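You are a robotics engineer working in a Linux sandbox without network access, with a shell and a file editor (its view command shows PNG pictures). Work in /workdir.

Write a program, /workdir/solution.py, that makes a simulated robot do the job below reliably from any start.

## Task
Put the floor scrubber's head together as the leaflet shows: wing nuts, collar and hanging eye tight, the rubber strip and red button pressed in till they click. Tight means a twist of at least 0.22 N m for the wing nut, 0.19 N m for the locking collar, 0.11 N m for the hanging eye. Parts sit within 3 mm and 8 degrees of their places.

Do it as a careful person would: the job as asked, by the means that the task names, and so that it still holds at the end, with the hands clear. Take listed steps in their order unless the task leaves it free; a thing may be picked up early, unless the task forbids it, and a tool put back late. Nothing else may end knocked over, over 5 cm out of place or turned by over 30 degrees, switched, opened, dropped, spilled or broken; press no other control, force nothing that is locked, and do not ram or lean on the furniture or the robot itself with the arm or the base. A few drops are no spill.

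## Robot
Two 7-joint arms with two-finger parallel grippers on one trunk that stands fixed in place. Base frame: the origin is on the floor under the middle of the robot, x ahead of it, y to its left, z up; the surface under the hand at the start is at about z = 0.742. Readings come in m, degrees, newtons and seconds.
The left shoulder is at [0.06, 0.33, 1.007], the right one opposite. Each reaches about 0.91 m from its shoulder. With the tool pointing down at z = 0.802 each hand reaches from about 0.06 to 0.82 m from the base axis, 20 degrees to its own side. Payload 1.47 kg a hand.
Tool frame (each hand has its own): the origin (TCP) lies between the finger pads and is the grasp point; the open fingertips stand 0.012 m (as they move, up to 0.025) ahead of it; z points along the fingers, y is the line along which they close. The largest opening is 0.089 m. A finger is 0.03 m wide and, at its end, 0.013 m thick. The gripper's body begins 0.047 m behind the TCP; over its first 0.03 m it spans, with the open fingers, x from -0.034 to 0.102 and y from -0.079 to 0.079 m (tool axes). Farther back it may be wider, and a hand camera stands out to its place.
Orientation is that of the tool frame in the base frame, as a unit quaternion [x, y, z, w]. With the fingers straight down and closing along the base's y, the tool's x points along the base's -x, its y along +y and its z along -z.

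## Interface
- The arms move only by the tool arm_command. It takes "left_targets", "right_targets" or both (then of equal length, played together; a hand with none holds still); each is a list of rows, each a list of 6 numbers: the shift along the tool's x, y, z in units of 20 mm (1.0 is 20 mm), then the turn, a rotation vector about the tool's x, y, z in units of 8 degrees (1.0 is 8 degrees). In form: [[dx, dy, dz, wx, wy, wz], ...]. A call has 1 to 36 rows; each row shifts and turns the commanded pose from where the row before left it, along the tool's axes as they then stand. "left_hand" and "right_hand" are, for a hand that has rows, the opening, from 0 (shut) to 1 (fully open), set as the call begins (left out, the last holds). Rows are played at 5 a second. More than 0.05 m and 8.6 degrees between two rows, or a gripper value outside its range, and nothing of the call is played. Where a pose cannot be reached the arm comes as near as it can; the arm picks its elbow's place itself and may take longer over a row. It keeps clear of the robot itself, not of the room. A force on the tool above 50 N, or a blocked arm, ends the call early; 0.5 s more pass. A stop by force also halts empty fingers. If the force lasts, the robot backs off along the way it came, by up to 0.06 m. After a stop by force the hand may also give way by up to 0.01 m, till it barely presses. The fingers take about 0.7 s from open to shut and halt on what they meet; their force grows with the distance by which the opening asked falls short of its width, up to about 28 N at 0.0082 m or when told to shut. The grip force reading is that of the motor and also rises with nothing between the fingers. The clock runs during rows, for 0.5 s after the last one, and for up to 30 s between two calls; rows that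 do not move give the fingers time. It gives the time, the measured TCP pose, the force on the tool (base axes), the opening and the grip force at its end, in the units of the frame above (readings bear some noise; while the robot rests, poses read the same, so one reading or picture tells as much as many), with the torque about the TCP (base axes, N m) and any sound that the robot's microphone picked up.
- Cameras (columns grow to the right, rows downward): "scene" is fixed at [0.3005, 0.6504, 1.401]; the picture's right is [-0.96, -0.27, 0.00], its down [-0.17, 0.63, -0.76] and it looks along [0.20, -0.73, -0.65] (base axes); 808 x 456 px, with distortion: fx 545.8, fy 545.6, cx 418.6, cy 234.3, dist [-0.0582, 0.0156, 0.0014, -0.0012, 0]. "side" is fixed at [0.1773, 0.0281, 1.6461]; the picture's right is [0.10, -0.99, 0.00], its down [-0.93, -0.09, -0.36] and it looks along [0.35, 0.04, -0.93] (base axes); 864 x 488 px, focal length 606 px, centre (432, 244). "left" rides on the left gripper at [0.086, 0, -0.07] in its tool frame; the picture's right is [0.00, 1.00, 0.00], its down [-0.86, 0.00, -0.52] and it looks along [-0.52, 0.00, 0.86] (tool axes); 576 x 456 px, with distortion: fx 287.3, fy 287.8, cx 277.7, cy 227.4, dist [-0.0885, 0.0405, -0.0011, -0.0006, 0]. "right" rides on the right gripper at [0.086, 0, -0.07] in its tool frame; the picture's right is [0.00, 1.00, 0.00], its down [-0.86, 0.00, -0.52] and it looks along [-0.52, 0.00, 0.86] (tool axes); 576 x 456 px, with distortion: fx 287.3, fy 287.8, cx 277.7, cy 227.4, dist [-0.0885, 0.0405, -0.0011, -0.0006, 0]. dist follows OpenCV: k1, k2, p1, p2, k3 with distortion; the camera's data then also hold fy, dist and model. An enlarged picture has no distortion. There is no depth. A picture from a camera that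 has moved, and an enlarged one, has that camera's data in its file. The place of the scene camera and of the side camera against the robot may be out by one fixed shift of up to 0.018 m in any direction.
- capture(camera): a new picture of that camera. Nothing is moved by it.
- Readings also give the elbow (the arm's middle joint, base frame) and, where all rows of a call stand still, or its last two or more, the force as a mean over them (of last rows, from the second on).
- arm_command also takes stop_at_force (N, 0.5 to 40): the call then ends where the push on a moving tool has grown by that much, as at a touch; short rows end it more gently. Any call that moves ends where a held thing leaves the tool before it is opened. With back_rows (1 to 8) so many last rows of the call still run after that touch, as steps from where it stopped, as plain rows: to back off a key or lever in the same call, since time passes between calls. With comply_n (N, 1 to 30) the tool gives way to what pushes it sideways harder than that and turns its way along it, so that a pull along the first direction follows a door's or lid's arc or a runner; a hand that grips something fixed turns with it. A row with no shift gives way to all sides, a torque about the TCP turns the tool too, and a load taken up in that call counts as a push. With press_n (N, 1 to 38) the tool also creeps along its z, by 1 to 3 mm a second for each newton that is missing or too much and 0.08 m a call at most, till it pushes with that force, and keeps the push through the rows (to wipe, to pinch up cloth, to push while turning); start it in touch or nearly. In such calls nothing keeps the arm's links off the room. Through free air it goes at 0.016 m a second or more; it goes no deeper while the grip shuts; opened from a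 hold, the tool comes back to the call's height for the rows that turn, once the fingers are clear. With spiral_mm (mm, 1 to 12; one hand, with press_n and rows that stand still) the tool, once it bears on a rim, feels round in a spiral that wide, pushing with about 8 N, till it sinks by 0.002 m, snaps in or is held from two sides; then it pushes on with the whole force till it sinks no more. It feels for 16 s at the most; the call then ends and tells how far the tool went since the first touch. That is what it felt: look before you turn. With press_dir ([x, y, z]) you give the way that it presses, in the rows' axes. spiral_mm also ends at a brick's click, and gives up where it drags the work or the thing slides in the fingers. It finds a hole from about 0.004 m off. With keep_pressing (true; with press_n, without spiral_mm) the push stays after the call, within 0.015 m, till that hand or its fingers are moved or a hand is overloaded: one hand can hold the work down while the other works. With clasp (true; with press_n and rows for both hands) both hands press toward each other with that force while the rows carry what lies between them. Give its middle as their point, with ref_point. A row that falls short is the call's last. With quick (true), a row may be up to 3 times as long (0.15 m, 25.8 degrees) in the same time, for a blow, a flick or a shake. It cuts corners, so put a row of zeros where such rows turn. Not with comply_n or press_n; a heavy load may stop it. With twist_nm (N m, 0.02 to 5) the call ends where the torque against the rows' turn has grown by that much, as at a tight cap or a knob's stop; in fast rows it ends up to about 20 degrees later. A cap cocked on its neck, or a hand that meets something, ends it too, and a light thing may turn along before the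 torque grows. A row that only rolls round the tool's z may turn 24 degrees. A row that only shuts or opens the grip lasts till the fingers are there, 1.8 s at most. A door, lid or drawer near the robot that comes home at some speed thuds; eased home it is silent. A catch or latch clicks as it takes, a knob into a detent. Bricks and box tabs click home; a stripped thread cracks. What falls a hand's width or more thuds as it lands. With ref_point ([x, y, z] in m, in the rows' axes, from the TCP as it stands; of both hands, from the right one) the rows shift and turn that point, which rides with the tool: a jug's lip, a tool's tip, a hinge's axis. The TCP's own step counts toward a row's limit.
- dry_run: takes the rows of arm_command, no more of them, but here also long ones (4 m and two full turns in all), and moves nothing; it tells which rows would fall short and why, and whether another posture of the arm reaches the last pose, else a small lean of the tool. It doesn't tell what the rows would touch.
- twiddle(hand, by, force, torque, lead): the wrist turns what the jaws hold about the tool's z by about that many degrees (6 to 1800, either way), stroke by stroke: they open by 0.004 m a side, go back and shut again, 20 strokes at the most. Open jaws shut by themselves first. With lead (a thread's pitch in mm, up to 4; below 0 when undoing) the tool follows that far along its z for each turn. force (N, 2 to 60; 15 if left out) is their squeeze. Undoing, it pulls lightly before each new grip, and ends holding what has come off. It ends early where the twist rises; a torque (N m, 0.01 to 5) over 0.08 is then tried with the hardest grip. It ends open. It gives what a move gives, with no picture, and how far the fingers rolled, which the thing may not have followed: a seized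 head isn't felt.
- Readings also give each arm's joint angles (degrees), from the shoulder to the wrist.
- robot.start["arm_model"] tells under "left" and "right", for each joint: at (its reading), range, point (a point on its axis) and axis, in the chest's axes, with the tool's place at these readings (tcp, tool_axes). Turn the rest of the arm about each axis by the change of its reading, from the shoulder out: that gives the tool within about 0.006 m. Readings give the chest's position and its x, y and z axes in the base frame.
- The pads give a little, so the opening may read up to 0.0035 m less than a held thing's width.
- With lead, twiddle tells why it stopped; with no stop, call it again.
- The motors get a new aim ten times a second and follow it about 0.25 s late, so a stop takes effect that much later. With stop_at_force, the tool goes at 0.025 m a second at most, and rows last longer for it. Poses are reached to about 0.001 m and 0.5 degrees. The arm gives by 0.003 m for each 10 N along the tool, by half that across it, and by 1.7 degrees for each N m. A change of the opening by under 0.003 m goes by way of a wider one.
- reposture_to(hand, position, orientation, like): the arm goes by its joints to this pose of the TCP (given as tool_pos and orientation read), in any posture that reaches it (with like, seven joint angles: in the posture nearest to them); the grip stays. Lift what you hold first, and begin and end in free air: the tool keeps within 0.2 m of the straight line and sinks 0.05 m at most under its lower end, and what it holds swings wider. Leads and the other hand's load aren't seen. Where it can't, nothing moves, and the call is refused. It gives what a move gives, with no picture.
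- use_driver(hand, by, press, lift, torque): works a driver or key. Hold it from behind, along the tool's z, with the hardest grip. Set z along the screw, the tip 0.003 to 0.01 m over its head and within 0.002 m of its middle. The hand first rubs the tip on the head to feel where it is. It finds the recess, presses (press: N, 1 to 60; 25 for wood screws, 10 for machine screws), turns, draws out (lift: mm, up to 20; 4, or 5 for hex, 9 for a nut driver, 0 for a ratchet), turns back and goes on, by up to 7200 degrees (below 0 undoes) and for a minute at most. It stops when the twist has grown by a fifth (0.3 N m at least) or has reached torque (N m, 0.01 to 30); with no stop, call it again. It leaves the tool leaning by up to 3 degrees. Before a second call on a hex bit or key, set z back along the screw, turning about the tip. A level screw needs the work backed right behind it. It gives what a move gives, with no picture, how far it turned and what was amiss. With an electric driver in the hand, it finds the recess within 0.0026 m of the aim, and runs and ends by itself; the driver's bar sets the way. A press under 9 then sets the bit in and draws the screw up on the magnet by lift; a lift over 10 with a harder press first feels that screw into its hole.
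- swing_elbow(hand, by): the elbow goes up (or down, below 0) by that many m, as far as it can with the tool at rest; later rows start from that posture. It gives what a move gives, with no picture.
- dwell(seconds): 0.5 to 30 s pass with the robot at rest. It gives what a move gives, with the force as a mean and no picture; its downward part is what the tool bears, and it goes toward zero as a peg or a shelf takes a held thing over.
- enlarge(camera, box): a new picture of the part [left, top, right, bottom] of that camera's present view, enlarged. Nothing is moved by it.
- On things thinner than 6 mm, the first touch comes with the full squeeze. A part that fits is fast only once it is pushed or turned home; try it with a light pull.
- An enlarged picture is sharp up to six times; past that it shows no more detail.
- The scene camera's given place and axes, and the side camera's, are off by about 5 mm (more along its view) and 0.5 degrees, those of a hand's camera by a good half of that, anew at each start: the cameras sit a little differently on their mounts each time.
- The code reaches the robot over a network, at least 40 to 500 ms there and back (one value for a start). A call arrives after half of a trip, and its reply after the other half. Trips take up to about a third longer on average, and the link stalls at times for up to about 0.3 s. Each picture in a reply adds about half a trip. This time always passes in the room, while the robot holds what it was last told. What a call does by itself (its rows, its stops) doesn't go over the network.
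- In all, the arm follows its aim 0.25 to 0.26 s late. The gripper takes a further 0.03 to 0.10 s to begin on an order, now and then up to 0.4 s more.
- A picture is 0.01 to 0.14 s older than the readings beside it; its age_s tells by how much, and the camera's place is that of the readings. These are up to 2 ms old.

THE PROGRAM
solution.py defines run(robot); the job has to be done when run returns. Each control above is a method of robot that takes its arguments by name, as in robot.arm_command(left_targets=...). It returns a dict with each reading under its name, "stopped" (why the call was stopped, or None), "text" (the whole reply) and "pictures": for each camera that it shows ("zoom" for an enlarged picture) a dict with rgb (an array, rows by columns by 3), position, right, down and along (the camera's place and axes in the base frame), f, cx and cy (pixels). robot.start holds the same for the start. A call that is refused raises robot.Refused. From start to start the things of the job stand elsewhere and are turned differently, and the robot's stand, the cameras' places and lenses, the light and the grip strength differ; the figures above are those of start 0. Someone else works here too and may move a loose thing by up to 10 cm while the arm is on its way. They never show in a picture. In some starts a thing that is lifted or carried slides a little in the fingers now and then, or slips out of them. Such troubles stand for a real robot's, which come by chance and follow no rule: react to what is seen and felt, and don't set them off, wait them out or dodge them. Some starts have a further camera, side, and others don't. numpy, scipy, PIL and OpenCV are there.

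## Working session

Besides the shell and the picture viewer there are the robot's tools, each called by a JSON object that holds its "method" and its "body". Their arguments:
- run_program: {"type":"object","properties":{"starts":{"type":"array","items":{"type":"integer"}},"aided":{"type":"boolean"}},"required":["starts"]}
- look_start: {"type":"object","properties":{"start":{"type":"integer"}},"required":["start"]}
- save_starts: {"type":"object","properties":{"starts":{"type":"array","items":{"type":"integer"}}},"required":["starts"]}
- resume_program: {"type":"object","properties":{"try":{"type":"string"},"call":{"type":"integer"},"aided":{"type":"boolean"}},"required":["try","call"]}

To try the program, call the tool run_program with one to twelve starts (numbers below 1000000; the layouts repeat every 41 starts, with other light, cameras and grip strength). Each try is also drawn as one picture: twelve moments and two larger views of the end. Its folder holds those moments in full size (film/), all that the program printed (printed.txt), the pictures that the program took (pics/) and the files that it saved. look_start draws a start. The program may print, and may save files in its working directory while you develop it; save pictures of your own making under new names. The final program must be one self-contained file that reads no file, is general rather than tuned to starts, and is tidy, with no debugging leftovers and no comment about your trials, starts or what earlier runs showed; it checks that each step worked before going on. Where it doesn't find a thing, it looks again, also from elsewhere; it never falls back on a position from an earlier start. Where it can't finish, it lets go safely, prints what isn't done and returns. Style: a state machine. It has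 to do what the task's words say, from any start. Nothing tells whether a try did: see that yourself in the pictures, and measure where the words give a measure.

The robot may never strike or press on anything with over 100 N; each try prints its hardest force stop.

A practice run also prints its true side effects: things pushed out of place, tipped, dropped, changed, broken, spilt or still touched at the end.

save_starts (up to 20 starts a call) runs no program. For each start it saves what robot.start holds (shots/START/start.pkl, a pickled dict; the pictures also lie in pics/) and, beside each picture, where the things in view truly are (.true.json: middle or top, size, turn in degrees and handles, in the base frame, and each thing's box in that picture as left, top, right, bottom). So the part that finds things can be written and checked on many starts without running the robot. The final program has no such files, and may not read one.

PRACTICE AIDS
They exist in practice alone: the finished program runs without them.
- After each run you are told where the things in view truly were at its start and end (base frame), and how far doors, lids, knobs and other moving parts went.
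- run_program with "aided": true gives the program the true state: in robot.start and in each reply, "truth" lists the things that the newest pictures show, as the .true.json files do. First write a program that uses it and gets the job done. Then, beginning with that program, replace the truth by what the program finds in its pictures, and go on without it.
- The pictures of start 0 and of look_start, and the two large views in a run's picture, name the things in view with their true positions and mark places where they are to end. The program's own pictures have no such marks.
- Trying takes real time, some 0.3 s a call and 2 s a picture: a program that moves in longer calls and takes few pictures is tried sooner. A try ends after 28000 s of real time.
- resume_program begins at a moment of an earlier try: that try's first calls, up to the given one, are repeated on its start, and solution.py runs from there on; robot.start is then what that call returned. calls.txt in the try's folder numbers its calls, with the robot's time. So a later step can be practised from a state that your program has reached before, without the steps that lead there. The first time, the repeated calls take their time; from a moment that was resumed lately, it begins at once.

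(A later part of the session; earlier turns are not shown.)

```bash
cd /workdir && cat src/p40_arm.py src/p10_geometry.py
```

```text
# ---------------------------------------------------------------- arms

FULL_OPENING, LOOKING_OPENING = 0.089, 0.05
DOWNWARD = np.diag([-1.0, 1.0, -1.0])
STILL = [0.0] * 6
WRIST_BACK, WRIST_ASIDE, ARM_LENGTH = 0.247, 0.076, 0.638
SPIN_LIMIT, LEAN_LIMIT = 148, 58
HIGH_UP = 1.04
# The covariance with which the tool comes to rest about its commanded pose.
SCATTER = np.diag(np.repeat([0.45 * MM, np.radians(0.25)], 3) ** 2)
FAR_OFF = 1.3 * MM

Load = namedtuple('Load', 'shape pose width')


class Setback(Exception):
    """Something did not go as planned; `lost` tells that things may no longer be where they were seen."""

    def __init__(self, reason, lost=False):
        super().__init__(reason)
        self.lost = lost


def rows_between(start, goal, step, twist=8.0):
    """Rows of arm_command that lead straight from one frame to another."""
    distance, degrees = start.gap(goal)
    count = max(1, int(np.ceil(max(distance / step, degrees / twist) - 1e-6)))
    spin = Rotation.from_matrix(start.R.T @ goal.R).as_rotvec(degrees=True) / count / 8
    return [np.r_[start.towards(goal, i / count).R.T @ (goal.p - start.p) / count / 0.02, spin].tolist()
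            for i in range(count)]


class Arm:
    """One arm with its gripper and hand camera.

    Its `spin` is the tool's turn about its own axis, 0 with the camera on the side away from the shoulder.
    The last joint cannot pass a spin of 180 degrees. Rows start from the commanded pose, which no reading gives
    exactly: `aim` is the estimate of it and `doubt` that estimate's covariance.
    """

    def __init__(self, robot, side, readings):
        self.robot, self.side, self.readings = robot, side, readings
        self.sign = 1 if side == 'left' else -1
        chest = Pose(readings['chest position'], np.transpose(readings['chest axes']))
        self.shoulder = chest(readings['arm_model'][side]['point'][0])
        self.aim, self.doubt = self.pose, SCATTER
        self.lens = readings['pictures'][side]
        axes = np.transpose([self.lens['right'], self.lens['down'], self.lens['along']])
        self.parking = self.frame(np.array([0.56, self.sign * 0.52, HIGH_UP]), 0)
        self.mount = self.pose.inv @ Pose(self.lens['position'], Rotation.from_matrix(axes).as_matrix())
        self.wood = np.array([0.14, 0.19])
        self.load, self.unreached = None, []
        self.clicked = self.squeezing = False

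    def read(self, name):
        return np.array(self.readings[f'{self.side}_{name}'], float)

    @property
    def pose(self):
        return Pose(self.read('tool_pos'), Rotation.from_quat(self.read('orientation')).as_matrix())

    @property
    def width(self):
        return float(self.read('gripper_width'))

    @property
    def drift(self):
        """How far the upper arm has twisted out of its best posture, in degrees."""
        return abs(self.read('joint angles')[2])

    # ---- what the arm can reach

    def outward(self, point):
        return unit((point - self.shoulder) * [1, 1, 0])

    def leaning(self, point, degrees):
        """The tool's axis when it leans outward, which lengthens the reach."""
        return unit(self.outward(point) * np.tan(np.radians(degrees)) - Z)

    def frame(self, point, spin, axis=-Z):
        return Pose(point, swing(-Z, axis) @ turn(Z, heading(point - self.shoulder) + spin + 180) @ DOWNWARD)

    def spin(self, tool):
        return wrap(heading(swing(tool.axis, -Z) @ tool.R[:, 0]) - heading(tool.p - self.shoulder))

    def wrist(self, tool):
        """The way from the shoulder to the wrist."""
        return tool.p - WRIST_BACK * tool.axis - WRIST_ASIDE * swing(-Z, tool.axis) @ self.outward(tool.p) - self.shoulder

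    def strain(self, tool, lift=0.0, slack=0.0):
        """How awkward the frame is for the arm, also when lifted; infinite if it is out of reach."""
        if -tool.axis[2] < np.cos(np.radians(LEAN_LIMIT + slack * 1500)):
            return np.inf
        wrist, spin = self.wrist(tool), abs(self.spin(tool))
        stretch = max(np.linalg.norm(wrist), np.linalg.norm(wrist + lift * Z))
        if stretch > ARM_LENGTH + slack or spin > SPIN_LIMIT + slack * 1500:
            return np.inf
        misses = sum(np.all(np.less(tool.gap(frame), (0.05, 25))) for frame in self.unreached)
        return 3 * (1 + tool.axis[2]) + max(0, spin - 100) / 25 + max(0, stretch - 0.6) * 60 + 5 * misses

    def drawn_in(self, tool):
        """The frame, shifted towards the shoulder until the arm is long enough for it."""
        while np.linalg.norm(self.wrist(tool)) > ARM_LENGTH:
            tool = tool.shifted(-0.005 * self.outward(tool.p))
        return tool

    def route(self, *goals):
        """Frames that lead through the goals without winding the last joint up."""
        start, frames = self.aim, []
        joint = self.sign * self.read('joint angles')[6]
        first = joint + wrap(self.spin(start) - joint)
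        for goal in goals:
            last = self.spin(goal)
            count = int(max(abs(last - first), angle(start.axis, goal.axis)) // 45) + 1
            frames += [self.frame(start.p + (goal.p - start.p) * s, first + (last - first) * s,
                                  unit(start.axis + (goal.axis - start.axis) * s))
                       for s in np.arange(1, count) / count] + [goal]
            start, first = goal, last
        return frames

    def can_follow(self, *goals):
        frames = self.route(*goals)
        rows = [row for a, b in zip((self.aim, *frames), frames) for row in rows_between(a, b, 1.0, 90)]
        return 'fall short' not in self.robot.dry_run(**{f'{self.side}_targets': rows})['text']

    # ---- moving

    def call(self, control, **arguments):
        reply = getattr(self.robot, control)(**arguments)
        self.readings.update(reply)
        sounds = ''.join(line for line in reply['text'].split('\n') if 'heard' in line)
        self.clicked |= 'snap' in sounds or 'click' in sounds
        return reply

    def play(self, rows, opening=None, **options):
        """Plays rows, in as many calls as it takes; gives the reason why they were stopped, or None."""
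        if opening is not None:
            options[f'{self.side}_hand'] = float(np.clip(opening / FULL_OPENING, 0, 1))
            self.squeezing = opening == 0
        for first in range(0, len(rows), 36):
            some = rows[first:first + 36]
            reply = self.call('arm_command', **{f'{self.side}_targets': some}, **options)
            if reply['stopped'] or 'out of reach' in reply['text']:
                self.aim, self.doubt = self.pose, SCATTER
                return reply['stopped']
            self.track(some)
        return None

    def track(self, rows):
        """Carries the aim along the rows, and corrects it by the reading if the hand has come to rest freely."""
        start, lever = self.aim, np.eye(6)
        for row in rows:
            self.aim = self.aim @ Pose().nudged(np.multiply(row, np.repeat([0.02, np.radians(8)], 3)))
        lever[:3, 3:] = np.cross(self.aim.p - start.p, np.eye(3))
        self.doubt = lever @ self.doubt @ lever.T + 0.2 * SCATTER
        bound = self.squeezing and not self.load and self.width > 1.5 * MM
        if rows[-1] is STILL and len(rows) > 1 and not bound and np.linalg.norm(self.read('ft_force')) < 3:
            miss = self.aim.step_to(self.pose)
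            self.doubt = self.doubt + np.outer(miss, miss) * (np.linalg.norm(miss[:3]) > FAR_OFF)
            gain = self.doubt @ np.linalg.inv(self.doubt + SCATTER)
            self.aim, self.doubt = self.aim.nudged(gain @ miss), self.doubt - gain @ self.doubt

    def move(self, *goals, step=0.035, twist=8.0, rest=1, opening=None, **options):
        """Goes straight through the given frames of the tool, by at most `step` m and `twist` degrees a row."""
        rows = [row for a, b in zip((self.aim, *goals), goals) for row in rows_between(a, b, step, twist)]
        return self.play(rows + [STILL] * rest, opening, **options)

    def go(self, *goals, **options):
        """Moves through free air."""
        allowed = 5 * MM + 0.015 * self.aim.gap(goals[-1])[0]
        stopped = self.move(*goals, **options)
        self.mind_load()
        distance, degrees = self.pose.gap(goals[-1])
        if stopped:
            raise Setback(f'the {self.side} hand was {stopped}', lost=True)
        if distance > allowed or degrees > 4:
            self.unreached.append(goals[-1])
            raise Setback(f'the {self.side} hand fell short')

    def straighten(self, tool):
        """Goes by the joints to a frame high up, with the elbow over the line from the shoulder to the hand."""
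        like = [-self.sign * heading(tool.p - self.shoulder), 10, 0, 100, 0, 70, self.sign * self.spin(tool)]
        try:
            self.call('reposture_to', hand=self.side, position=tool.p.tolist(),
                      orientation=Rotation.from_matrix(tool.R).as_quat().tolist(), like=np.round(like, 1).tolist())
        except self.robot.Refused:
            self.call('swing_elbow', hand=self.side, by=0.2)
        self.aim, self.doubt = self.pose, SCATTER

    def feel(self, goal, force, step=1 * MM):
        """Goes slowly until it touches something; tells whether it did."""
        stopped = self.move(goal, step=step, stop_at_force=force)
        if not stopped and self.pose.gap(goal)[0] > FAR_OFF:
            stopped = self.move(goal, step=step, stop_at_force=force)
        self.mind_load()
        return bool(stopped)

    def mind_load(self):
        if self.load and self.width < 1.5 * MM:
            self.load = None
            raise Setback('the part slipped out of the fingers', lost=True)
        if self.load and abs(self.width - self.load.width) > 4 * MM:
            self.load = self.load._replace(width=self.width)
            raise Setback('the part turned between the fingers', lost=True)

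    def grip(self, opening):
        self.play([STILL], opening)
        return self.width

    def roll(self, degrees, pitch, rate, **options):
        """Rolls about the tool's axis, advancing by `pitch` for each full turn."""
        count = max(1, int(np.ceil(abs(degrees) / rate)))
        row = [0, 0, pitch * degrees / 360 / count / 0.02, 0, 0, degrees / count / 8]
        return self.play([row] * count + [STILL], **options)

    def turn_back(self, lift, goal, opening):
        """Opens, rises to one frame, rolls half a turn back and comes down to the other."""
        rows = (rows_between(self.aim, lift, 0.01) + [STILL] + [[0, 0, 0, 0, 0, -22.5 / 8]] * 8
                + rows_between(lift.spun(-180), goal, 0.01) + [STILL])
        if self.play(rows, opening) or self.pose.gap(goal)[0] > 4 * MM:
            raise Setback('the hand could not turn back')

    def twist(self, readings):
        """The mean torque with which the work resists a clockwise turn."""
        moments = [self.read('moment')]
        for _ in range(readings - 1):
            self.play([STILL])
            moments.append(self.read('moment'))
        return float(np.mean(moments, axis=0)[2])

    def dots(self, opening=None):
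        """Points all over the hand and its load, in the tool's frame."""
        hand = hand_dots(round(self.width if opening is None or self.load else opening, 3))
        return np.r_[hand, self.load.pose(self.load.shape.dots)] if self.load else hand

    # ---- looking

    def enlarge(self, ray, share):
        """That share of the hand camera's picture, around a direction given as x / z and y / z."""
        size = np.array(self.lens['rgb'].shape[1::-1])
        half = size / 2 * np.clip(share, 1 / 6, 1)
        bend = 1 + self.lens['dist'][0] * min(ray @ ray, 2) + self.lens['dist'][1] * min(ray @ ray, 2) ** 2
        middle = np.clip(ray * bend * self.lens['f'] + [self.lens['cx'], self.lens['cy']], half, size - half)
        box = np.r_[middle - half, middle + half].round(2).tolist()
        return self.call('enlarge', camera=self.side, box=box)['pictures']['zoom']

    def view(self, picture):
        view = View(picture, self.pose, self.mount, self.wood)
        view.blind = [(FINGER, view.tool @ finger) for finger in fingers(self.width)]
        return view

    def look(self, point, size):
        """An enlarged view that shows `size` m around a point."""
        q = (self.pose @ self.mount).inv(point)
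        depth = max(q[2], 0.03)
        return self.view(self.enlarge(q[:2] / depth, size * self.lens['f'] / depth / len(self.lens['rgb'])))

    def look_over(self, shape, pose, margin):
        """As many enlarged views along a shape as show all of it well."""
        count = int(shape.radius / 0.05) + 1
        return [self.look(pose(shape.centre + shape.radius * ((2 * k + 1) / count - 1) * X), 2 * shape.radius / count + margin)
                for k in range(count)]

    def scan(self, points, zoom):
        """One view of all the points, pieced together from enlarged pictures and evened out in brightness."""
        q = (self.pose @ self.mount).inv(points)
        rays = q[:, :2] / np.maximum(q[:, 2:], 0.03)
        rays = rays[np.all((rays > [-0.98, -0.8]) & (rays < [1.04, 0.35]), axis=1)]
        tile = 0.97 * np.array(self.lens['rgb'].shape[1::-1]) / self.lens['f'] / zoom
        counts = np.maximum(np.round(np.ptp(rays, axis=0) / tile + 0.3), 1)
        low = np.maximum((rays.min(0) + rays.max(0) - counts * tile) / 2, [-1.0, -0.82])
        places = np.floor((rays - low) / tile)
        f = zoom * self.lens['f']
        whole = np.zeros((*np.round(counts * tile * f).astype(int)[::-1], 3), np.float32)
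        for place in np.unique(places[np.all((places >= 0) & (places < counts), axis=1)], axis=0):
            part = self.enlarge(low + (place + 0.5) * tile, 1 / zoom)
            k = f / part['f']
            onto = np.c_[k * np.eye(2), -k * (np.array([part['cx'], part['cy']]) - 0.5) - low * f - 0.5]
            piece, cover = (cv2.warpAffine(image.astype(np.float32), onto, whole.shape[1::-1])
                            for image in (part['rgb'], np.ones(part['rgb'].shape[:2])))
            shared = (cover > 0.999) & whole.any(2)
            gain = whole[shared].sum(0) / piece[shared].sum(0) if shared.sum() > 300 else 1
            whole[cover > 0.999] = piece[cover > 0.999] * gain
        return self.view({'rgb': whole.clip(0, 255).astype(np.uint8), 'f': f, 'cx': -low[0] * f, 'cy': -low[1] * f})
import copy
import functools
import heapq
import itertools
from collections import namedtuple
from enum import Enum

import cv2
import numpy as np
from numpy.lib.stride_tricks import sliding_window_view
from scipy.optimize import least_squares
from scipy.spatial.transform import Rotation

MM = 1e-3
X, Y, Z = np.eye(3)


# ---------------------------------------------------------------- geometry

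def unit(v):
    v = np.asarray(v, float)
    return v / (np.linalg.norm(v, axis=-1, keepdims=True) + 1e-12)


def turn(axis, degrees):
    return cv2.Rodrigues(unit(axis) * np.radians(degrees))[0]


def heading(v):
    return float(np.degrees(np.arctan2(v[1], v[0])))


def angle(a, b):
    return float(np.degrees(np.arccos(np.clip(unit(a) @ unit(b), -1, 1))))


def wrap(degrees, period=360.0):
    return (degrees + period / 2) % period - period / 2


def swing(a, b):
    """The shortest rotation that takes the unit vector a to the unit vector b."""
    K = np.outer(b, a) - np.outer(a, b)
    return np.eye(3) + K + K @ K / max(1 + a @ b, 1e-9)


class Pose:
    """A rigid frame: `a @ b` chains two frames, `a(points)` maps points out of the frame."""

    def __init__(self, p=(0, 0, 0), R=None):
        self.p = np.array(p, float)
        self.R = np.eye(3) if R is None else np.array(R, float)

    def __matmul__(self, other):
        return Pose(self(other.p), self.R @ other.R)

    def __call__(self, points):
        return np.asarray(points, float) @ self.R.T + self.p

    @property
    def inv(self):
        return Pose(-self.R.T @ self.p, self.R.T)

    @property
    def axis(self):
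        return self.R[:, 2]

    def shifted(self, v):
        return Pose(self.p + v, self.R)

    def turned(self, R, about=None):
        about = self.p if about is None else about
        return Pose(about + R @ (self.p - about), R @ self.R)

    def spun(self, degrees):
        """Turned about its own z axis."""
        return Pose(self.p, self.R @ turn(Z, degrees))

    def nudged(self, step):
        """Shifted by step[:3] and turned by the rotation vector step[3:], both in the outer axes."""
        return Pose(self.p + step[:3], Rotation.from_rotvec(step[3:]).as_matrix() @ self.R)

    def gap(self, other):
        """Distance in m and angle in degrees to another frame."""
        return (float(np.linalg.norm(other.p - self.p)),
                float(np.degrees(Rotation.from_matrix(self.R.T @ other.R).magnitude())))

    def step_to(self, other):
        return np.r_[other.p - self.p, Rotation.from_matrix(other.R @ self.R.T).as_rotvec()]

    def towards(self, other, share):
        return self.nudged(share * self.step_to(other))
```

```bash
cd /workdir && cat src/p30_vision.py src/p35_search.py
```

```text
# ---------------------------------------------------------------- pictures and model fitting

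class View:
    """An undistorted picture, with the tool's frame when it was taken and the camera's frame on the tool."""

    def __init__(self, picture, tool, mount, wood):
        self.tool, self.mount, self.wood = tool, mount, wood
        self.rgb = picture['rgb']
        self.f, self.centre = picture['f'], np.array([picture['cx'], picture['cy']]) - 0.5
        self.size = np.array(self.rgb.shape[1::-1])
        self.blind = []
        self._slopes = self._tones = None

    @property
    def camera(self):
        return self.tool @ self.mount

    def project(self, points):
        q = self.camera.inv(points)
        return q[..., :2] / np.maximum(q[..., 2:], 1e-3) * self.f + self.centre

    def scale(self, point):
        """Pixels for each metre at that point."""
        return self.f / max(self.camera.inv(point)[2], 0.02)

    def sees(self, points, others=()):
        """Which points lie in the picture, hidden neither by the fingers nor by other (shape, pose) pairs."""
        pixels = self.project(points)
        seen = np.all((pixels > 3) & (pixels < self.size - 4), axis=-1)
        columns, rows = pixels[seen].astype(int).T
        seen[seen] = self.rgb[rows, columns].any(1)
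        for shape, pose in [*self.blind, *others]:
            if seen.any():
                seen[seen] = ~shape.hides(pose.inv(self.camera.p), pose.inv(points[seen]))
        return seen

    def slopes(self):
        """Colour gradients along the columns and rows, of the logarithm so that shade matters little."""
        if self._slopes is None:
            image = cv2.GaussianBlur(np.log(self.rgb.astype(np.float32) + 25), (0, 0), 0.8)
            self._slopes = [cv2.Scharr(image, -1, dx, 1 - dx, scale=1 / 32) for dx in (1, 0)]
        return self._slopes

    def tones(self):
        """Brightness, redness and yellowness of each pixel, against those of the wooden board."""
        if self._tones is None:
            r, g, b = np.log(self.rgb.astype(np.float32) + 8).transpose(2, 0, 1)
            tones = np.dstack([(r + g + b) / 3, r - g - self.wood[0], g - b - self.wood[1]]).astype(np.float32)
            some = tones[::8, ::8]
            tones[..., 0] -= np.average(some[..., 0], weights=np.exp(-(some[..., 1:] ** 2).sum(2) / 0.003) + 1e-4)
            self._tones = tones
        return self._tones

    def adjust(self, mount, wood):
        self.mount, self.wood, self._tones = mount, wood, None

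    def tones_at(self, points):
        pixels = self.project(points).astype(np.float32)
        return cv2.remap(self.tones(), pixels[None], None, cv2.INTER_LINEAR, borderMode=cv2.BORDER_REPLICATE)[0]

    def contour(self, shape, pose, others=()):
        """The shape's visible edge points, with their pixels, normals and drawn lengths in the picture."""
        index = shape.outline(pose.inv(self.camera.p))
        index = index[self.sees(pose(shape.points[index]), others)]
        points = pose(shape.points[index])
        pixels = self.project(points)
        along = self.project(points + shape.stretches[index] @ pose.R.T) - pixels
        return points, pixels, unit(along[:, ::-1] * [1, -1]), np.linalg.norm(along, axis=1)

    def edge_profiles(self, pixels, normals, reach):
        """How clearly an edge crosses each normal (0 to 1, and raw), pixel by pixel to both sides."""
        steps = np.arange(-reach, reach + 1)
        line = pixels[:, None] + steps[:, None] * normals[:, None]
        tangents = normals[:, ::-1] * [1, -1]
        gx, gy = (sum(cv2.remap(g, (line + k * tangents[:, None]).astype(np.float32), None, cv2.INTER_LINEAR)
                      for k in (-1.5, 0, 1.5)) / 3 for g in self.slopes())
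        across = np.linalg.norm(gx * normals[:, None, :1] + gy * normals[:, None, 1:], axis=2)
        whole = np.sqrt((gx ** 2 + gy ** 2).sum(2)) + 1e-6
        return across ** 2 / (across ** 2 + EDGE_CONTRAST ** 2) * (across / whole) ** 8, across

    def edge_offsets(self, pixels, normals, spread):
        """For each contour point the way to the likeliest edge, in pixels, and how clear that edge is."""
        reach = int(np.ceil(2.5 * spread)) + 1
        clear, raw = self.edge_profiles(pixels, normals, reach)
        steps = np.arange(1 - reach, reach)
        before, here, after = raw[:, :-2], raw[:, 1:-1], raw[:, 2:]
        merit = clear[:, 1:-1] * ((here >= before) & (here > after))
        best = (merit * here ** 0.25 * np.exp(-0.5 * (steps / spread) ** 2)).argmax(1)
        pick = np.arange(len(pixels)), best
        fine = 0.5 * (before - after)[pick] / np.minimum((before - 2 * here + after)[pick], -1e-9)
        return steps[best] + np.clip(fine, -0.5, 0.5), merit[pick]


EDGE_CONTRAST = 0.025
EDGE_NOISE = 0.12 * MM

# How far a fit may be expected to shift (mm) and turn (degrees), and over how many mm it looks for edges.
LEVEL, UPRIGHT = (6, 6, 0.3, 0.12, 0.12, 12), (6, 6, 3, 0, 0, 12)
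ASKEW, FREE = (6, 6, 4, 0.2, 0.2, 3), (4, 4, 3, 10, 10, 12)
COARSE, FINE = (3.0, 2.0, 1.2, 0.7), (1.2, 0.7, 0.4, 0.25, 0.15)


def measure_edges(view, shape, pose, spread, others=()):
    """Matches of a shape's contour with the picture: points, pixels' normals, offsets in pixels and weights."""
    points, pixels, normals, lengths = view.contour(shape, pose, others)
    if len(points) < 5:
        return None
    spread = max(spread * view.scale(pose(shape.centre)), 1.2)
    offsets, clear = view.edge_offsets(pixels, normals, spread)
    return points, normals, offsets, lengths / lengths.mean() * clear / (1 + (offsets / spread) ** 2) ** 2


def pixel_slopes(view, points, normals):
    """How far each contour pixel moves along its normal for a shift of its point."""
    camera = view.camera
    q = camera.inv(points)
    inner = np.c_[normals, -np.einsum('ij,ij->i', normals, q[:, :2]) / q[:, 2]]
    return (inner * view.f / q[:, 2:]) @ camera.R.T


def fit(shape, pose, views, leeway, spreads, others=(), frame=None):
    """Draws the shape onto the edges in the views; the leeway holds along the axes of `frame`."""
    frame = frame or Pose(pose(shape.centre))
    scale = np.r_[np.multiply(leeway[:3], MM), np.radians(leeway[3:])]
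    inner, x = frame.inv @ pose, np.zeros(6)
    for spread in np.repeat(spreads, 2) * MM:
        pivot = frame(x[:3] * scale[:3])
        H, g = np.eye(6), -x
        for view in views:
            found = measure_edges(view, shape, pose, spread, others)
            if found:
                points, normals, offsets, weights = found
                slopes = pixel_slopes(view, points, normals)
                J = np.c_[slopes @ frame.R, np.cross(points - pivot, slopes) @ frame.R] * scale
                noise = max(max(EDGE_NOISE, 0.3 * spread) * view.scale(pivot), 0.5)
                weights = weights * min(0.3, 14 / len(weights)) / noise ** 2
                H = H + J.T @ (J * weights[:, None])
                g = g + J.T @ (offsets * weights)
        x = x + np.linalg.solve(H, g)
        pose = frame @ Pose().nudged(x * scale) @ inner
    return pose


def all_round(values, normals, weights):
    """The weighted mean of values along a contour, lowered where only edges of one direction bear it out."""
    weights = weights / weights.sum()
    sizes, axes = np.linalg.eigh((normals.T * weights) @ normals)
    u, v = (normals @ axes / np.sqrt(sizes + 0.01)).T
    mean, c, s = np.tensordot(np.array([u * u + v * v, u * u - v * v, 2 * u * v]) * weights / 2, values, 1)
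    return mean - 0.6 * np.hypot(c, s)


def agreement(shape, pose, views, others=(), slack=0.2 * MM):
    """About the share of the shape's visible contour that lies on edges in the views."""
    shares, weights = [0.0], [0.3 * shape.radius]
    for view in views:
        points, pixels, normals, lengths = view.contour(shape, pose, others)
        if len(points) >= 5:
            scale = view.scale(pose(shape.centre))
            spread = max(slack * scale, 1.0)
            offsets, clear = view.edge_offsets(pixels, normals, spread)
            shares.append(all_round(clear * np.exp(-0.5 * (offsets / spread) ** 2), normals, lengths))
            weights.append(lengths.sum() / scale)
    return float(np.average(shares, weights=weights))


def calibrate(shape, start, guesses, views):
    """Fits a level shape and the camera's frame on the tool together, from a free fit in each view; gives both."""
    first = views[0].mount
    leeway = np.r_[20 * MM, 20 * MM, 0.1, np.full(3, 3 * MM), np.full(3, 0.004)]

    def frames(x):
        step = x * leeway
        return start.nudged(np.r_[step[:2], 0, 0, 0, step[2]]), first.nudged(step[3:])

    def misses(x, matches):
        pose, mount = frames(x)
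        rows = [4 * x]
        for view, points, pixels, normals, weights in matches:
            view.mount = mount
            rows.append(((view.project(pose(points)) - pixels) * normals).sum(1) * np.sqrt(weights))
        return np.concatenate(rows)

    x = np.zeros(9)
    for spread in (0.2, 0.4, 0.3, 0.2, 0.15):
        matches = []
        for view, guess in zip(views, guesses):
            found = measure_edges(view, shape, guess, spread * MM)
            if found:
                points, normals, offsets, weights = found
                matches.append((view, guess.inv(points), view.project(points) + offsets[:, None] * normals,
                                normals, weights))
        x = least_squares(misses, x, args=(matches,), loss='soft_l1').x
        pose, mount = frames(x)
        guesses = [pose] * len(views)
        for view in views:
            view.mount = mount
    return pose, mount


# ---------------------------------------------------------------- finding things

DIRECTIONS = 12
ROUND = 0


def resting(shape, R, level):
    """The shape turned by R and at rest on that level, with its middle over the origin."""
    return Pose([*-(R @ shape.centre)[:2], level - (shape.corners @ R[2]).min()], R)


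class Kind:
    """What a thing looks like, and the ways in which it can lie: (tilt about its x, period of its yaw)."""

    def __init__(self, name, shape, tone, spread, ways, pixel=1.0):
        self.name, self.shape, self.ways, self.pixel = name, shape, ways, pixel * MM
        self.tone, self.spread = np.float32(tone), np.float32(spread)
        self.round = (0, ROUND) in ways

    def likeness(self, tones):
        return np.exp(-0.5 * (((tones - self.tone) / self.spread) ** 2).sum(-1))

    def stances(self, level):
        step = np.degrees(3.2 * self.pixel / self.shape.radius)
        return [resting(self.shape, turn(Z, yaw) @ turn(X, tilt), level) for tilt, period in self.ways
                for yaw in np.linspace(0, period, int(period / step) + 1, endpoint=False)]

    def around(self, pose, degrees):
        """The pose, moved over the origin and turned to both sides about the vertical."""
        middle = pose(self.shape.centre)
        count = int(np.radians(degrees) * self.shape.radius / (3 * self.pixel) + 0.9)
        return [pose.turned(turn(Z, yaw), middle).shifted(middle * [-1, -1, 0])
                for yaw in np.linspace(-degrees, degrees, 2 * count + 1) * bool(count)]


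class Overhead:
    """A view redrawn from straight above: one layer for each direction of edge, and one for the kind's colour."""

    def __init__(self, view, kind, low, high, level, others):
        self.view, self.low, self.level, self.pixel = view, low, level, kind.pixel
        xs, ys = (np.arange(a, b + 2 * kind.pixel, kind.pixel) for a, b in zip(low, high))
        grid = np.dstack([*np.meshgrid(xs, ys, indexing='ij'), np.full((len(xs), len(ys)), level)])
        pixels = view.project(grid).astype(np.float32)
        free = view.rgb.any(2).astype(np.uint8)
        for shape, pose in [*view.blind, *others]:
            cv2.fillConvexPoly(free, cv2.convexHull(view.project(pose(shape.corners)).astype(np.int32)), 0)
        self.free = cv2.erode(cv2.remap(free, pixels, None, cv2.INTER_NEAREST), np.ones((5, 5)))
        blur = max(0.5, 0.45 * kind.pixel * view.scale(grid.mean((0, 1))))
        tones = cv2.remap(cv2.GaussianBlur(view.tones(), (0, 0), blur), pixels, None, cv2.INTER_LINEAR)
        gx, gy = (cv2.Scharr(tones * np.float32([1, 2, 2]), -1, dx, 1 - dx, scale=1 / 32) for dx in (0, 1))
        xx, xy, yy = (gx * gx).sum(2), (gx * gy).sum(2), (gy * gy).sum(2)
        layers = []
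        for a in np.arange(DIRECTIONS) * np.pi / DIRECTIONS:
            across = np.float32(np.cos(a) ** 2) * xx + np.float32(np.sin(2 * a)) * xy + np.float32(np.sin(a) ** 2) * yy
            clear = across / (across + 0.03 ** 2) * (across / (xx + yy + 1e-9)) ** 4
            clear = cv2.GaussianBlur(clear, (0, 0), 0.7)
            layers.append(clear - 0.6 * cv2.blur(clear, (11, 11)))
        colour = kind.likeness(tones)
        self.coloured = (colour > 0.5) * self.free
        around = cv2.blur(colour, (2 * int(1.2 * kind.shape.radius / kind.pixel) + 1,) * 2)
        self.layers = np.array(layers + [colour - 0.2 - 0.6 * around], np.float32) * self.free

    def cells(self, points):
        """Where the points show in the layers."""
        eye = self.view.camera.p
        return ((eye + (points - eye) * (self.level - eye[2]) / (points - eye)[:, 2:])[:, :2] - self.low) / self.pixel

    def scores(self, shape, pose, half):
        """How well the shape's edges and its colour match, for each shift of the pose by up to `half` cells."""
        index = shape.facing(pose.inv(self.view.camera.p))
        cells = self.cells(pose(shape.points[index]))
        along = self.cells(pose(shape.points[index] + shape.stretches[index])) - cells
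        drawn = np.cumsum(np.linalg.norm(along, axis=1))
        count = 60 + int(600 * shape.radius)
        some = np.searchsorted(drawn, (np.arange(count) + 0.5) / count * drawn[-1])
        cells, along = cells[some], along[some]
        layer = np.round(np.arctan2(along[:, 0], -along[:, 1]) / np.pi * DIRECTIONS).astype(int) % DIRECTIONS
        windows = sliding_window_view(self.layers, (2 * half + 1, 2 * half + 1), (1, 2))
        edge, skin = (np.clip(np.round(c).astype(int) - half, 0, np.array(windows.shape[1:3]) - 1).T
                      for c in (cells, self.cells(pose(shape.skin))))
        return (all_round(windows[layer, edge[0], edge[1]], unit(along), np.ones(count))
                + 0.3 * windows[-1, skin[0], skin[1]].mean(0))


def search(kind, stances, views, low, high, others=(), count=6):
    """The likeliest poses of a kind whose middle lies between two corners, roughly and best first."""
    shape, low, high = kind.shape, np.asarray(low[:2]), np.asarray(high[:2])
    level = np.mean([stance(shape.points)[:, 2].mean() for stance in stances[:: len(stances) // 5 + 1]])
    margin = shape.radius + 0.03
    sheets = [Overhead(view, kind, low - margin, high + margin, level, others) for view in views]
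    widest = min(0.17 * min(view.camera.p[2] - level for view in views) * kind.pixel / MM, 70 * kind.pixel)
    tiles = np.ceil((high - low) / widest).astype(int)
    half = int(((high - low) / tiles).max() / 2 / kind.pixel) + 1
    found = []
    for tile in np.ndindex(*tiles):
        middle = np.r_[low + (np.array(tile) + 0.5) * (high - low) / tiles, 0]
        i, j = np.round((middle[:2] - low + margin) / kind.pixel).astype(int)
        reach = half + int(0.8 * shape.radius / kind.pixel)
        patch = np.s_[max(i - reach, 0):i + reach, max(j - reach, 0):j + reach]
        useful = [sheet for sheet in sheets if sheet.free[patch].mean() > 0.1]
        if sum(sheet.coloured[patch].sum() for sheet in useful) < 40:
            continue
        for stance in stances:
            scores = sum(sheet.scores(shape, stance.shifted(middle), half) for sheet in useful) / max(len(useful), 1.5)
            best = np.array(np.unravel_index(scores.argmax(), scores.shape))
            found.append((scores.max(), stance.shifted(middle + np.r_[(best - half) * kind.pixel, 0])))
    chosen = []
    for _, pose in sorted(found, key=lambda item: -item[0]):
        if len(chosen) < count and all(np.linalg.norm(pose(shape.centre) - other(shape.centre)) > 0.012
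                                       or angle(pose.axis, other.axis) > 30 for other in chosen):
            chosen.append(pose)
    return chosen


def merit(kind, pose, views, others=()):
    """How well edges and colour in the views bear a pose out, from 0 to 1."""
    skin = pose(kind.shape.skin)
    tones = np.concatenate([view.tones_at(skin)[view.sees(skin, others)] for view in views])
    colour = kind.likeness(tones).mean() if len(tones) else 0.0
    return agreement(kind.shape, pose, views, others, 0.35 * MM) * min(1.0, colour / 0.5)


BOARD_KIND = Kind('board', BOARD, (0, 0, 0), (9, 9, 9), [], 2.0)
BLOCK_KIND = Kind('scrubber block', BLOCK, (0.1, 0.05, 0.1), (0.6, 0.12, 0.12), [(0, 360)], 2.5)
GAUGE_KIND = Kind('gauge', GAUGE, BLOCK_KIND.tone, BLOCK_KIND.spread, [], 2.5)
PLATE_KIND = Kind('socket plate', PLATE, (-0.4, -0.45, 0.03), (0.7, 0.2, 0.12), [(0, 180), (92.7, 360)], 2.0)
NUT_KIND = Kind('wing nut', NUT, (-0.1, -0.08, -0.14), (0.9, 0.08, 0.08), [(0, 180), (97.4, 360)])
COLLET_KIND = Kind('collet', COLLET, (0.2, -0.1, -0.13), (0.6, 0.08, 0.08),
                   [(0, ROUND), (73.5, 360), (101.9, 360), (180, ROUND)], 1.2)
COLLAR_KIND = Kind('locking collar', COLLAR, (-0.62, -0.1, -0.16), (0.4, 0.08, 0.09),
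                   [(0, ROUND), (90, 360), (180, ROUND)], 1.3)
EYE_KIND = Kind('hanging eye', EYE, (-0.2, 0.1, 0.38), (0.8, 0.13, 0.19), [(0, 180), (98.7, 360)])
BUTTON_KIND = Kind('red button', BUTTON, (-0.3, 0.55, -0.08), (0.7, 0.24, 0.14),
                   [(0, ROUND), (63.4, 360), (90, 360), (180, ROUND)])
STRIP_KIND = Kind('rubber strip', STRIP, (-0.62, -0.09, -0.15), (0.4, 0.08, 0.09), [(0, 180), (90, 360)], 1.8)
```

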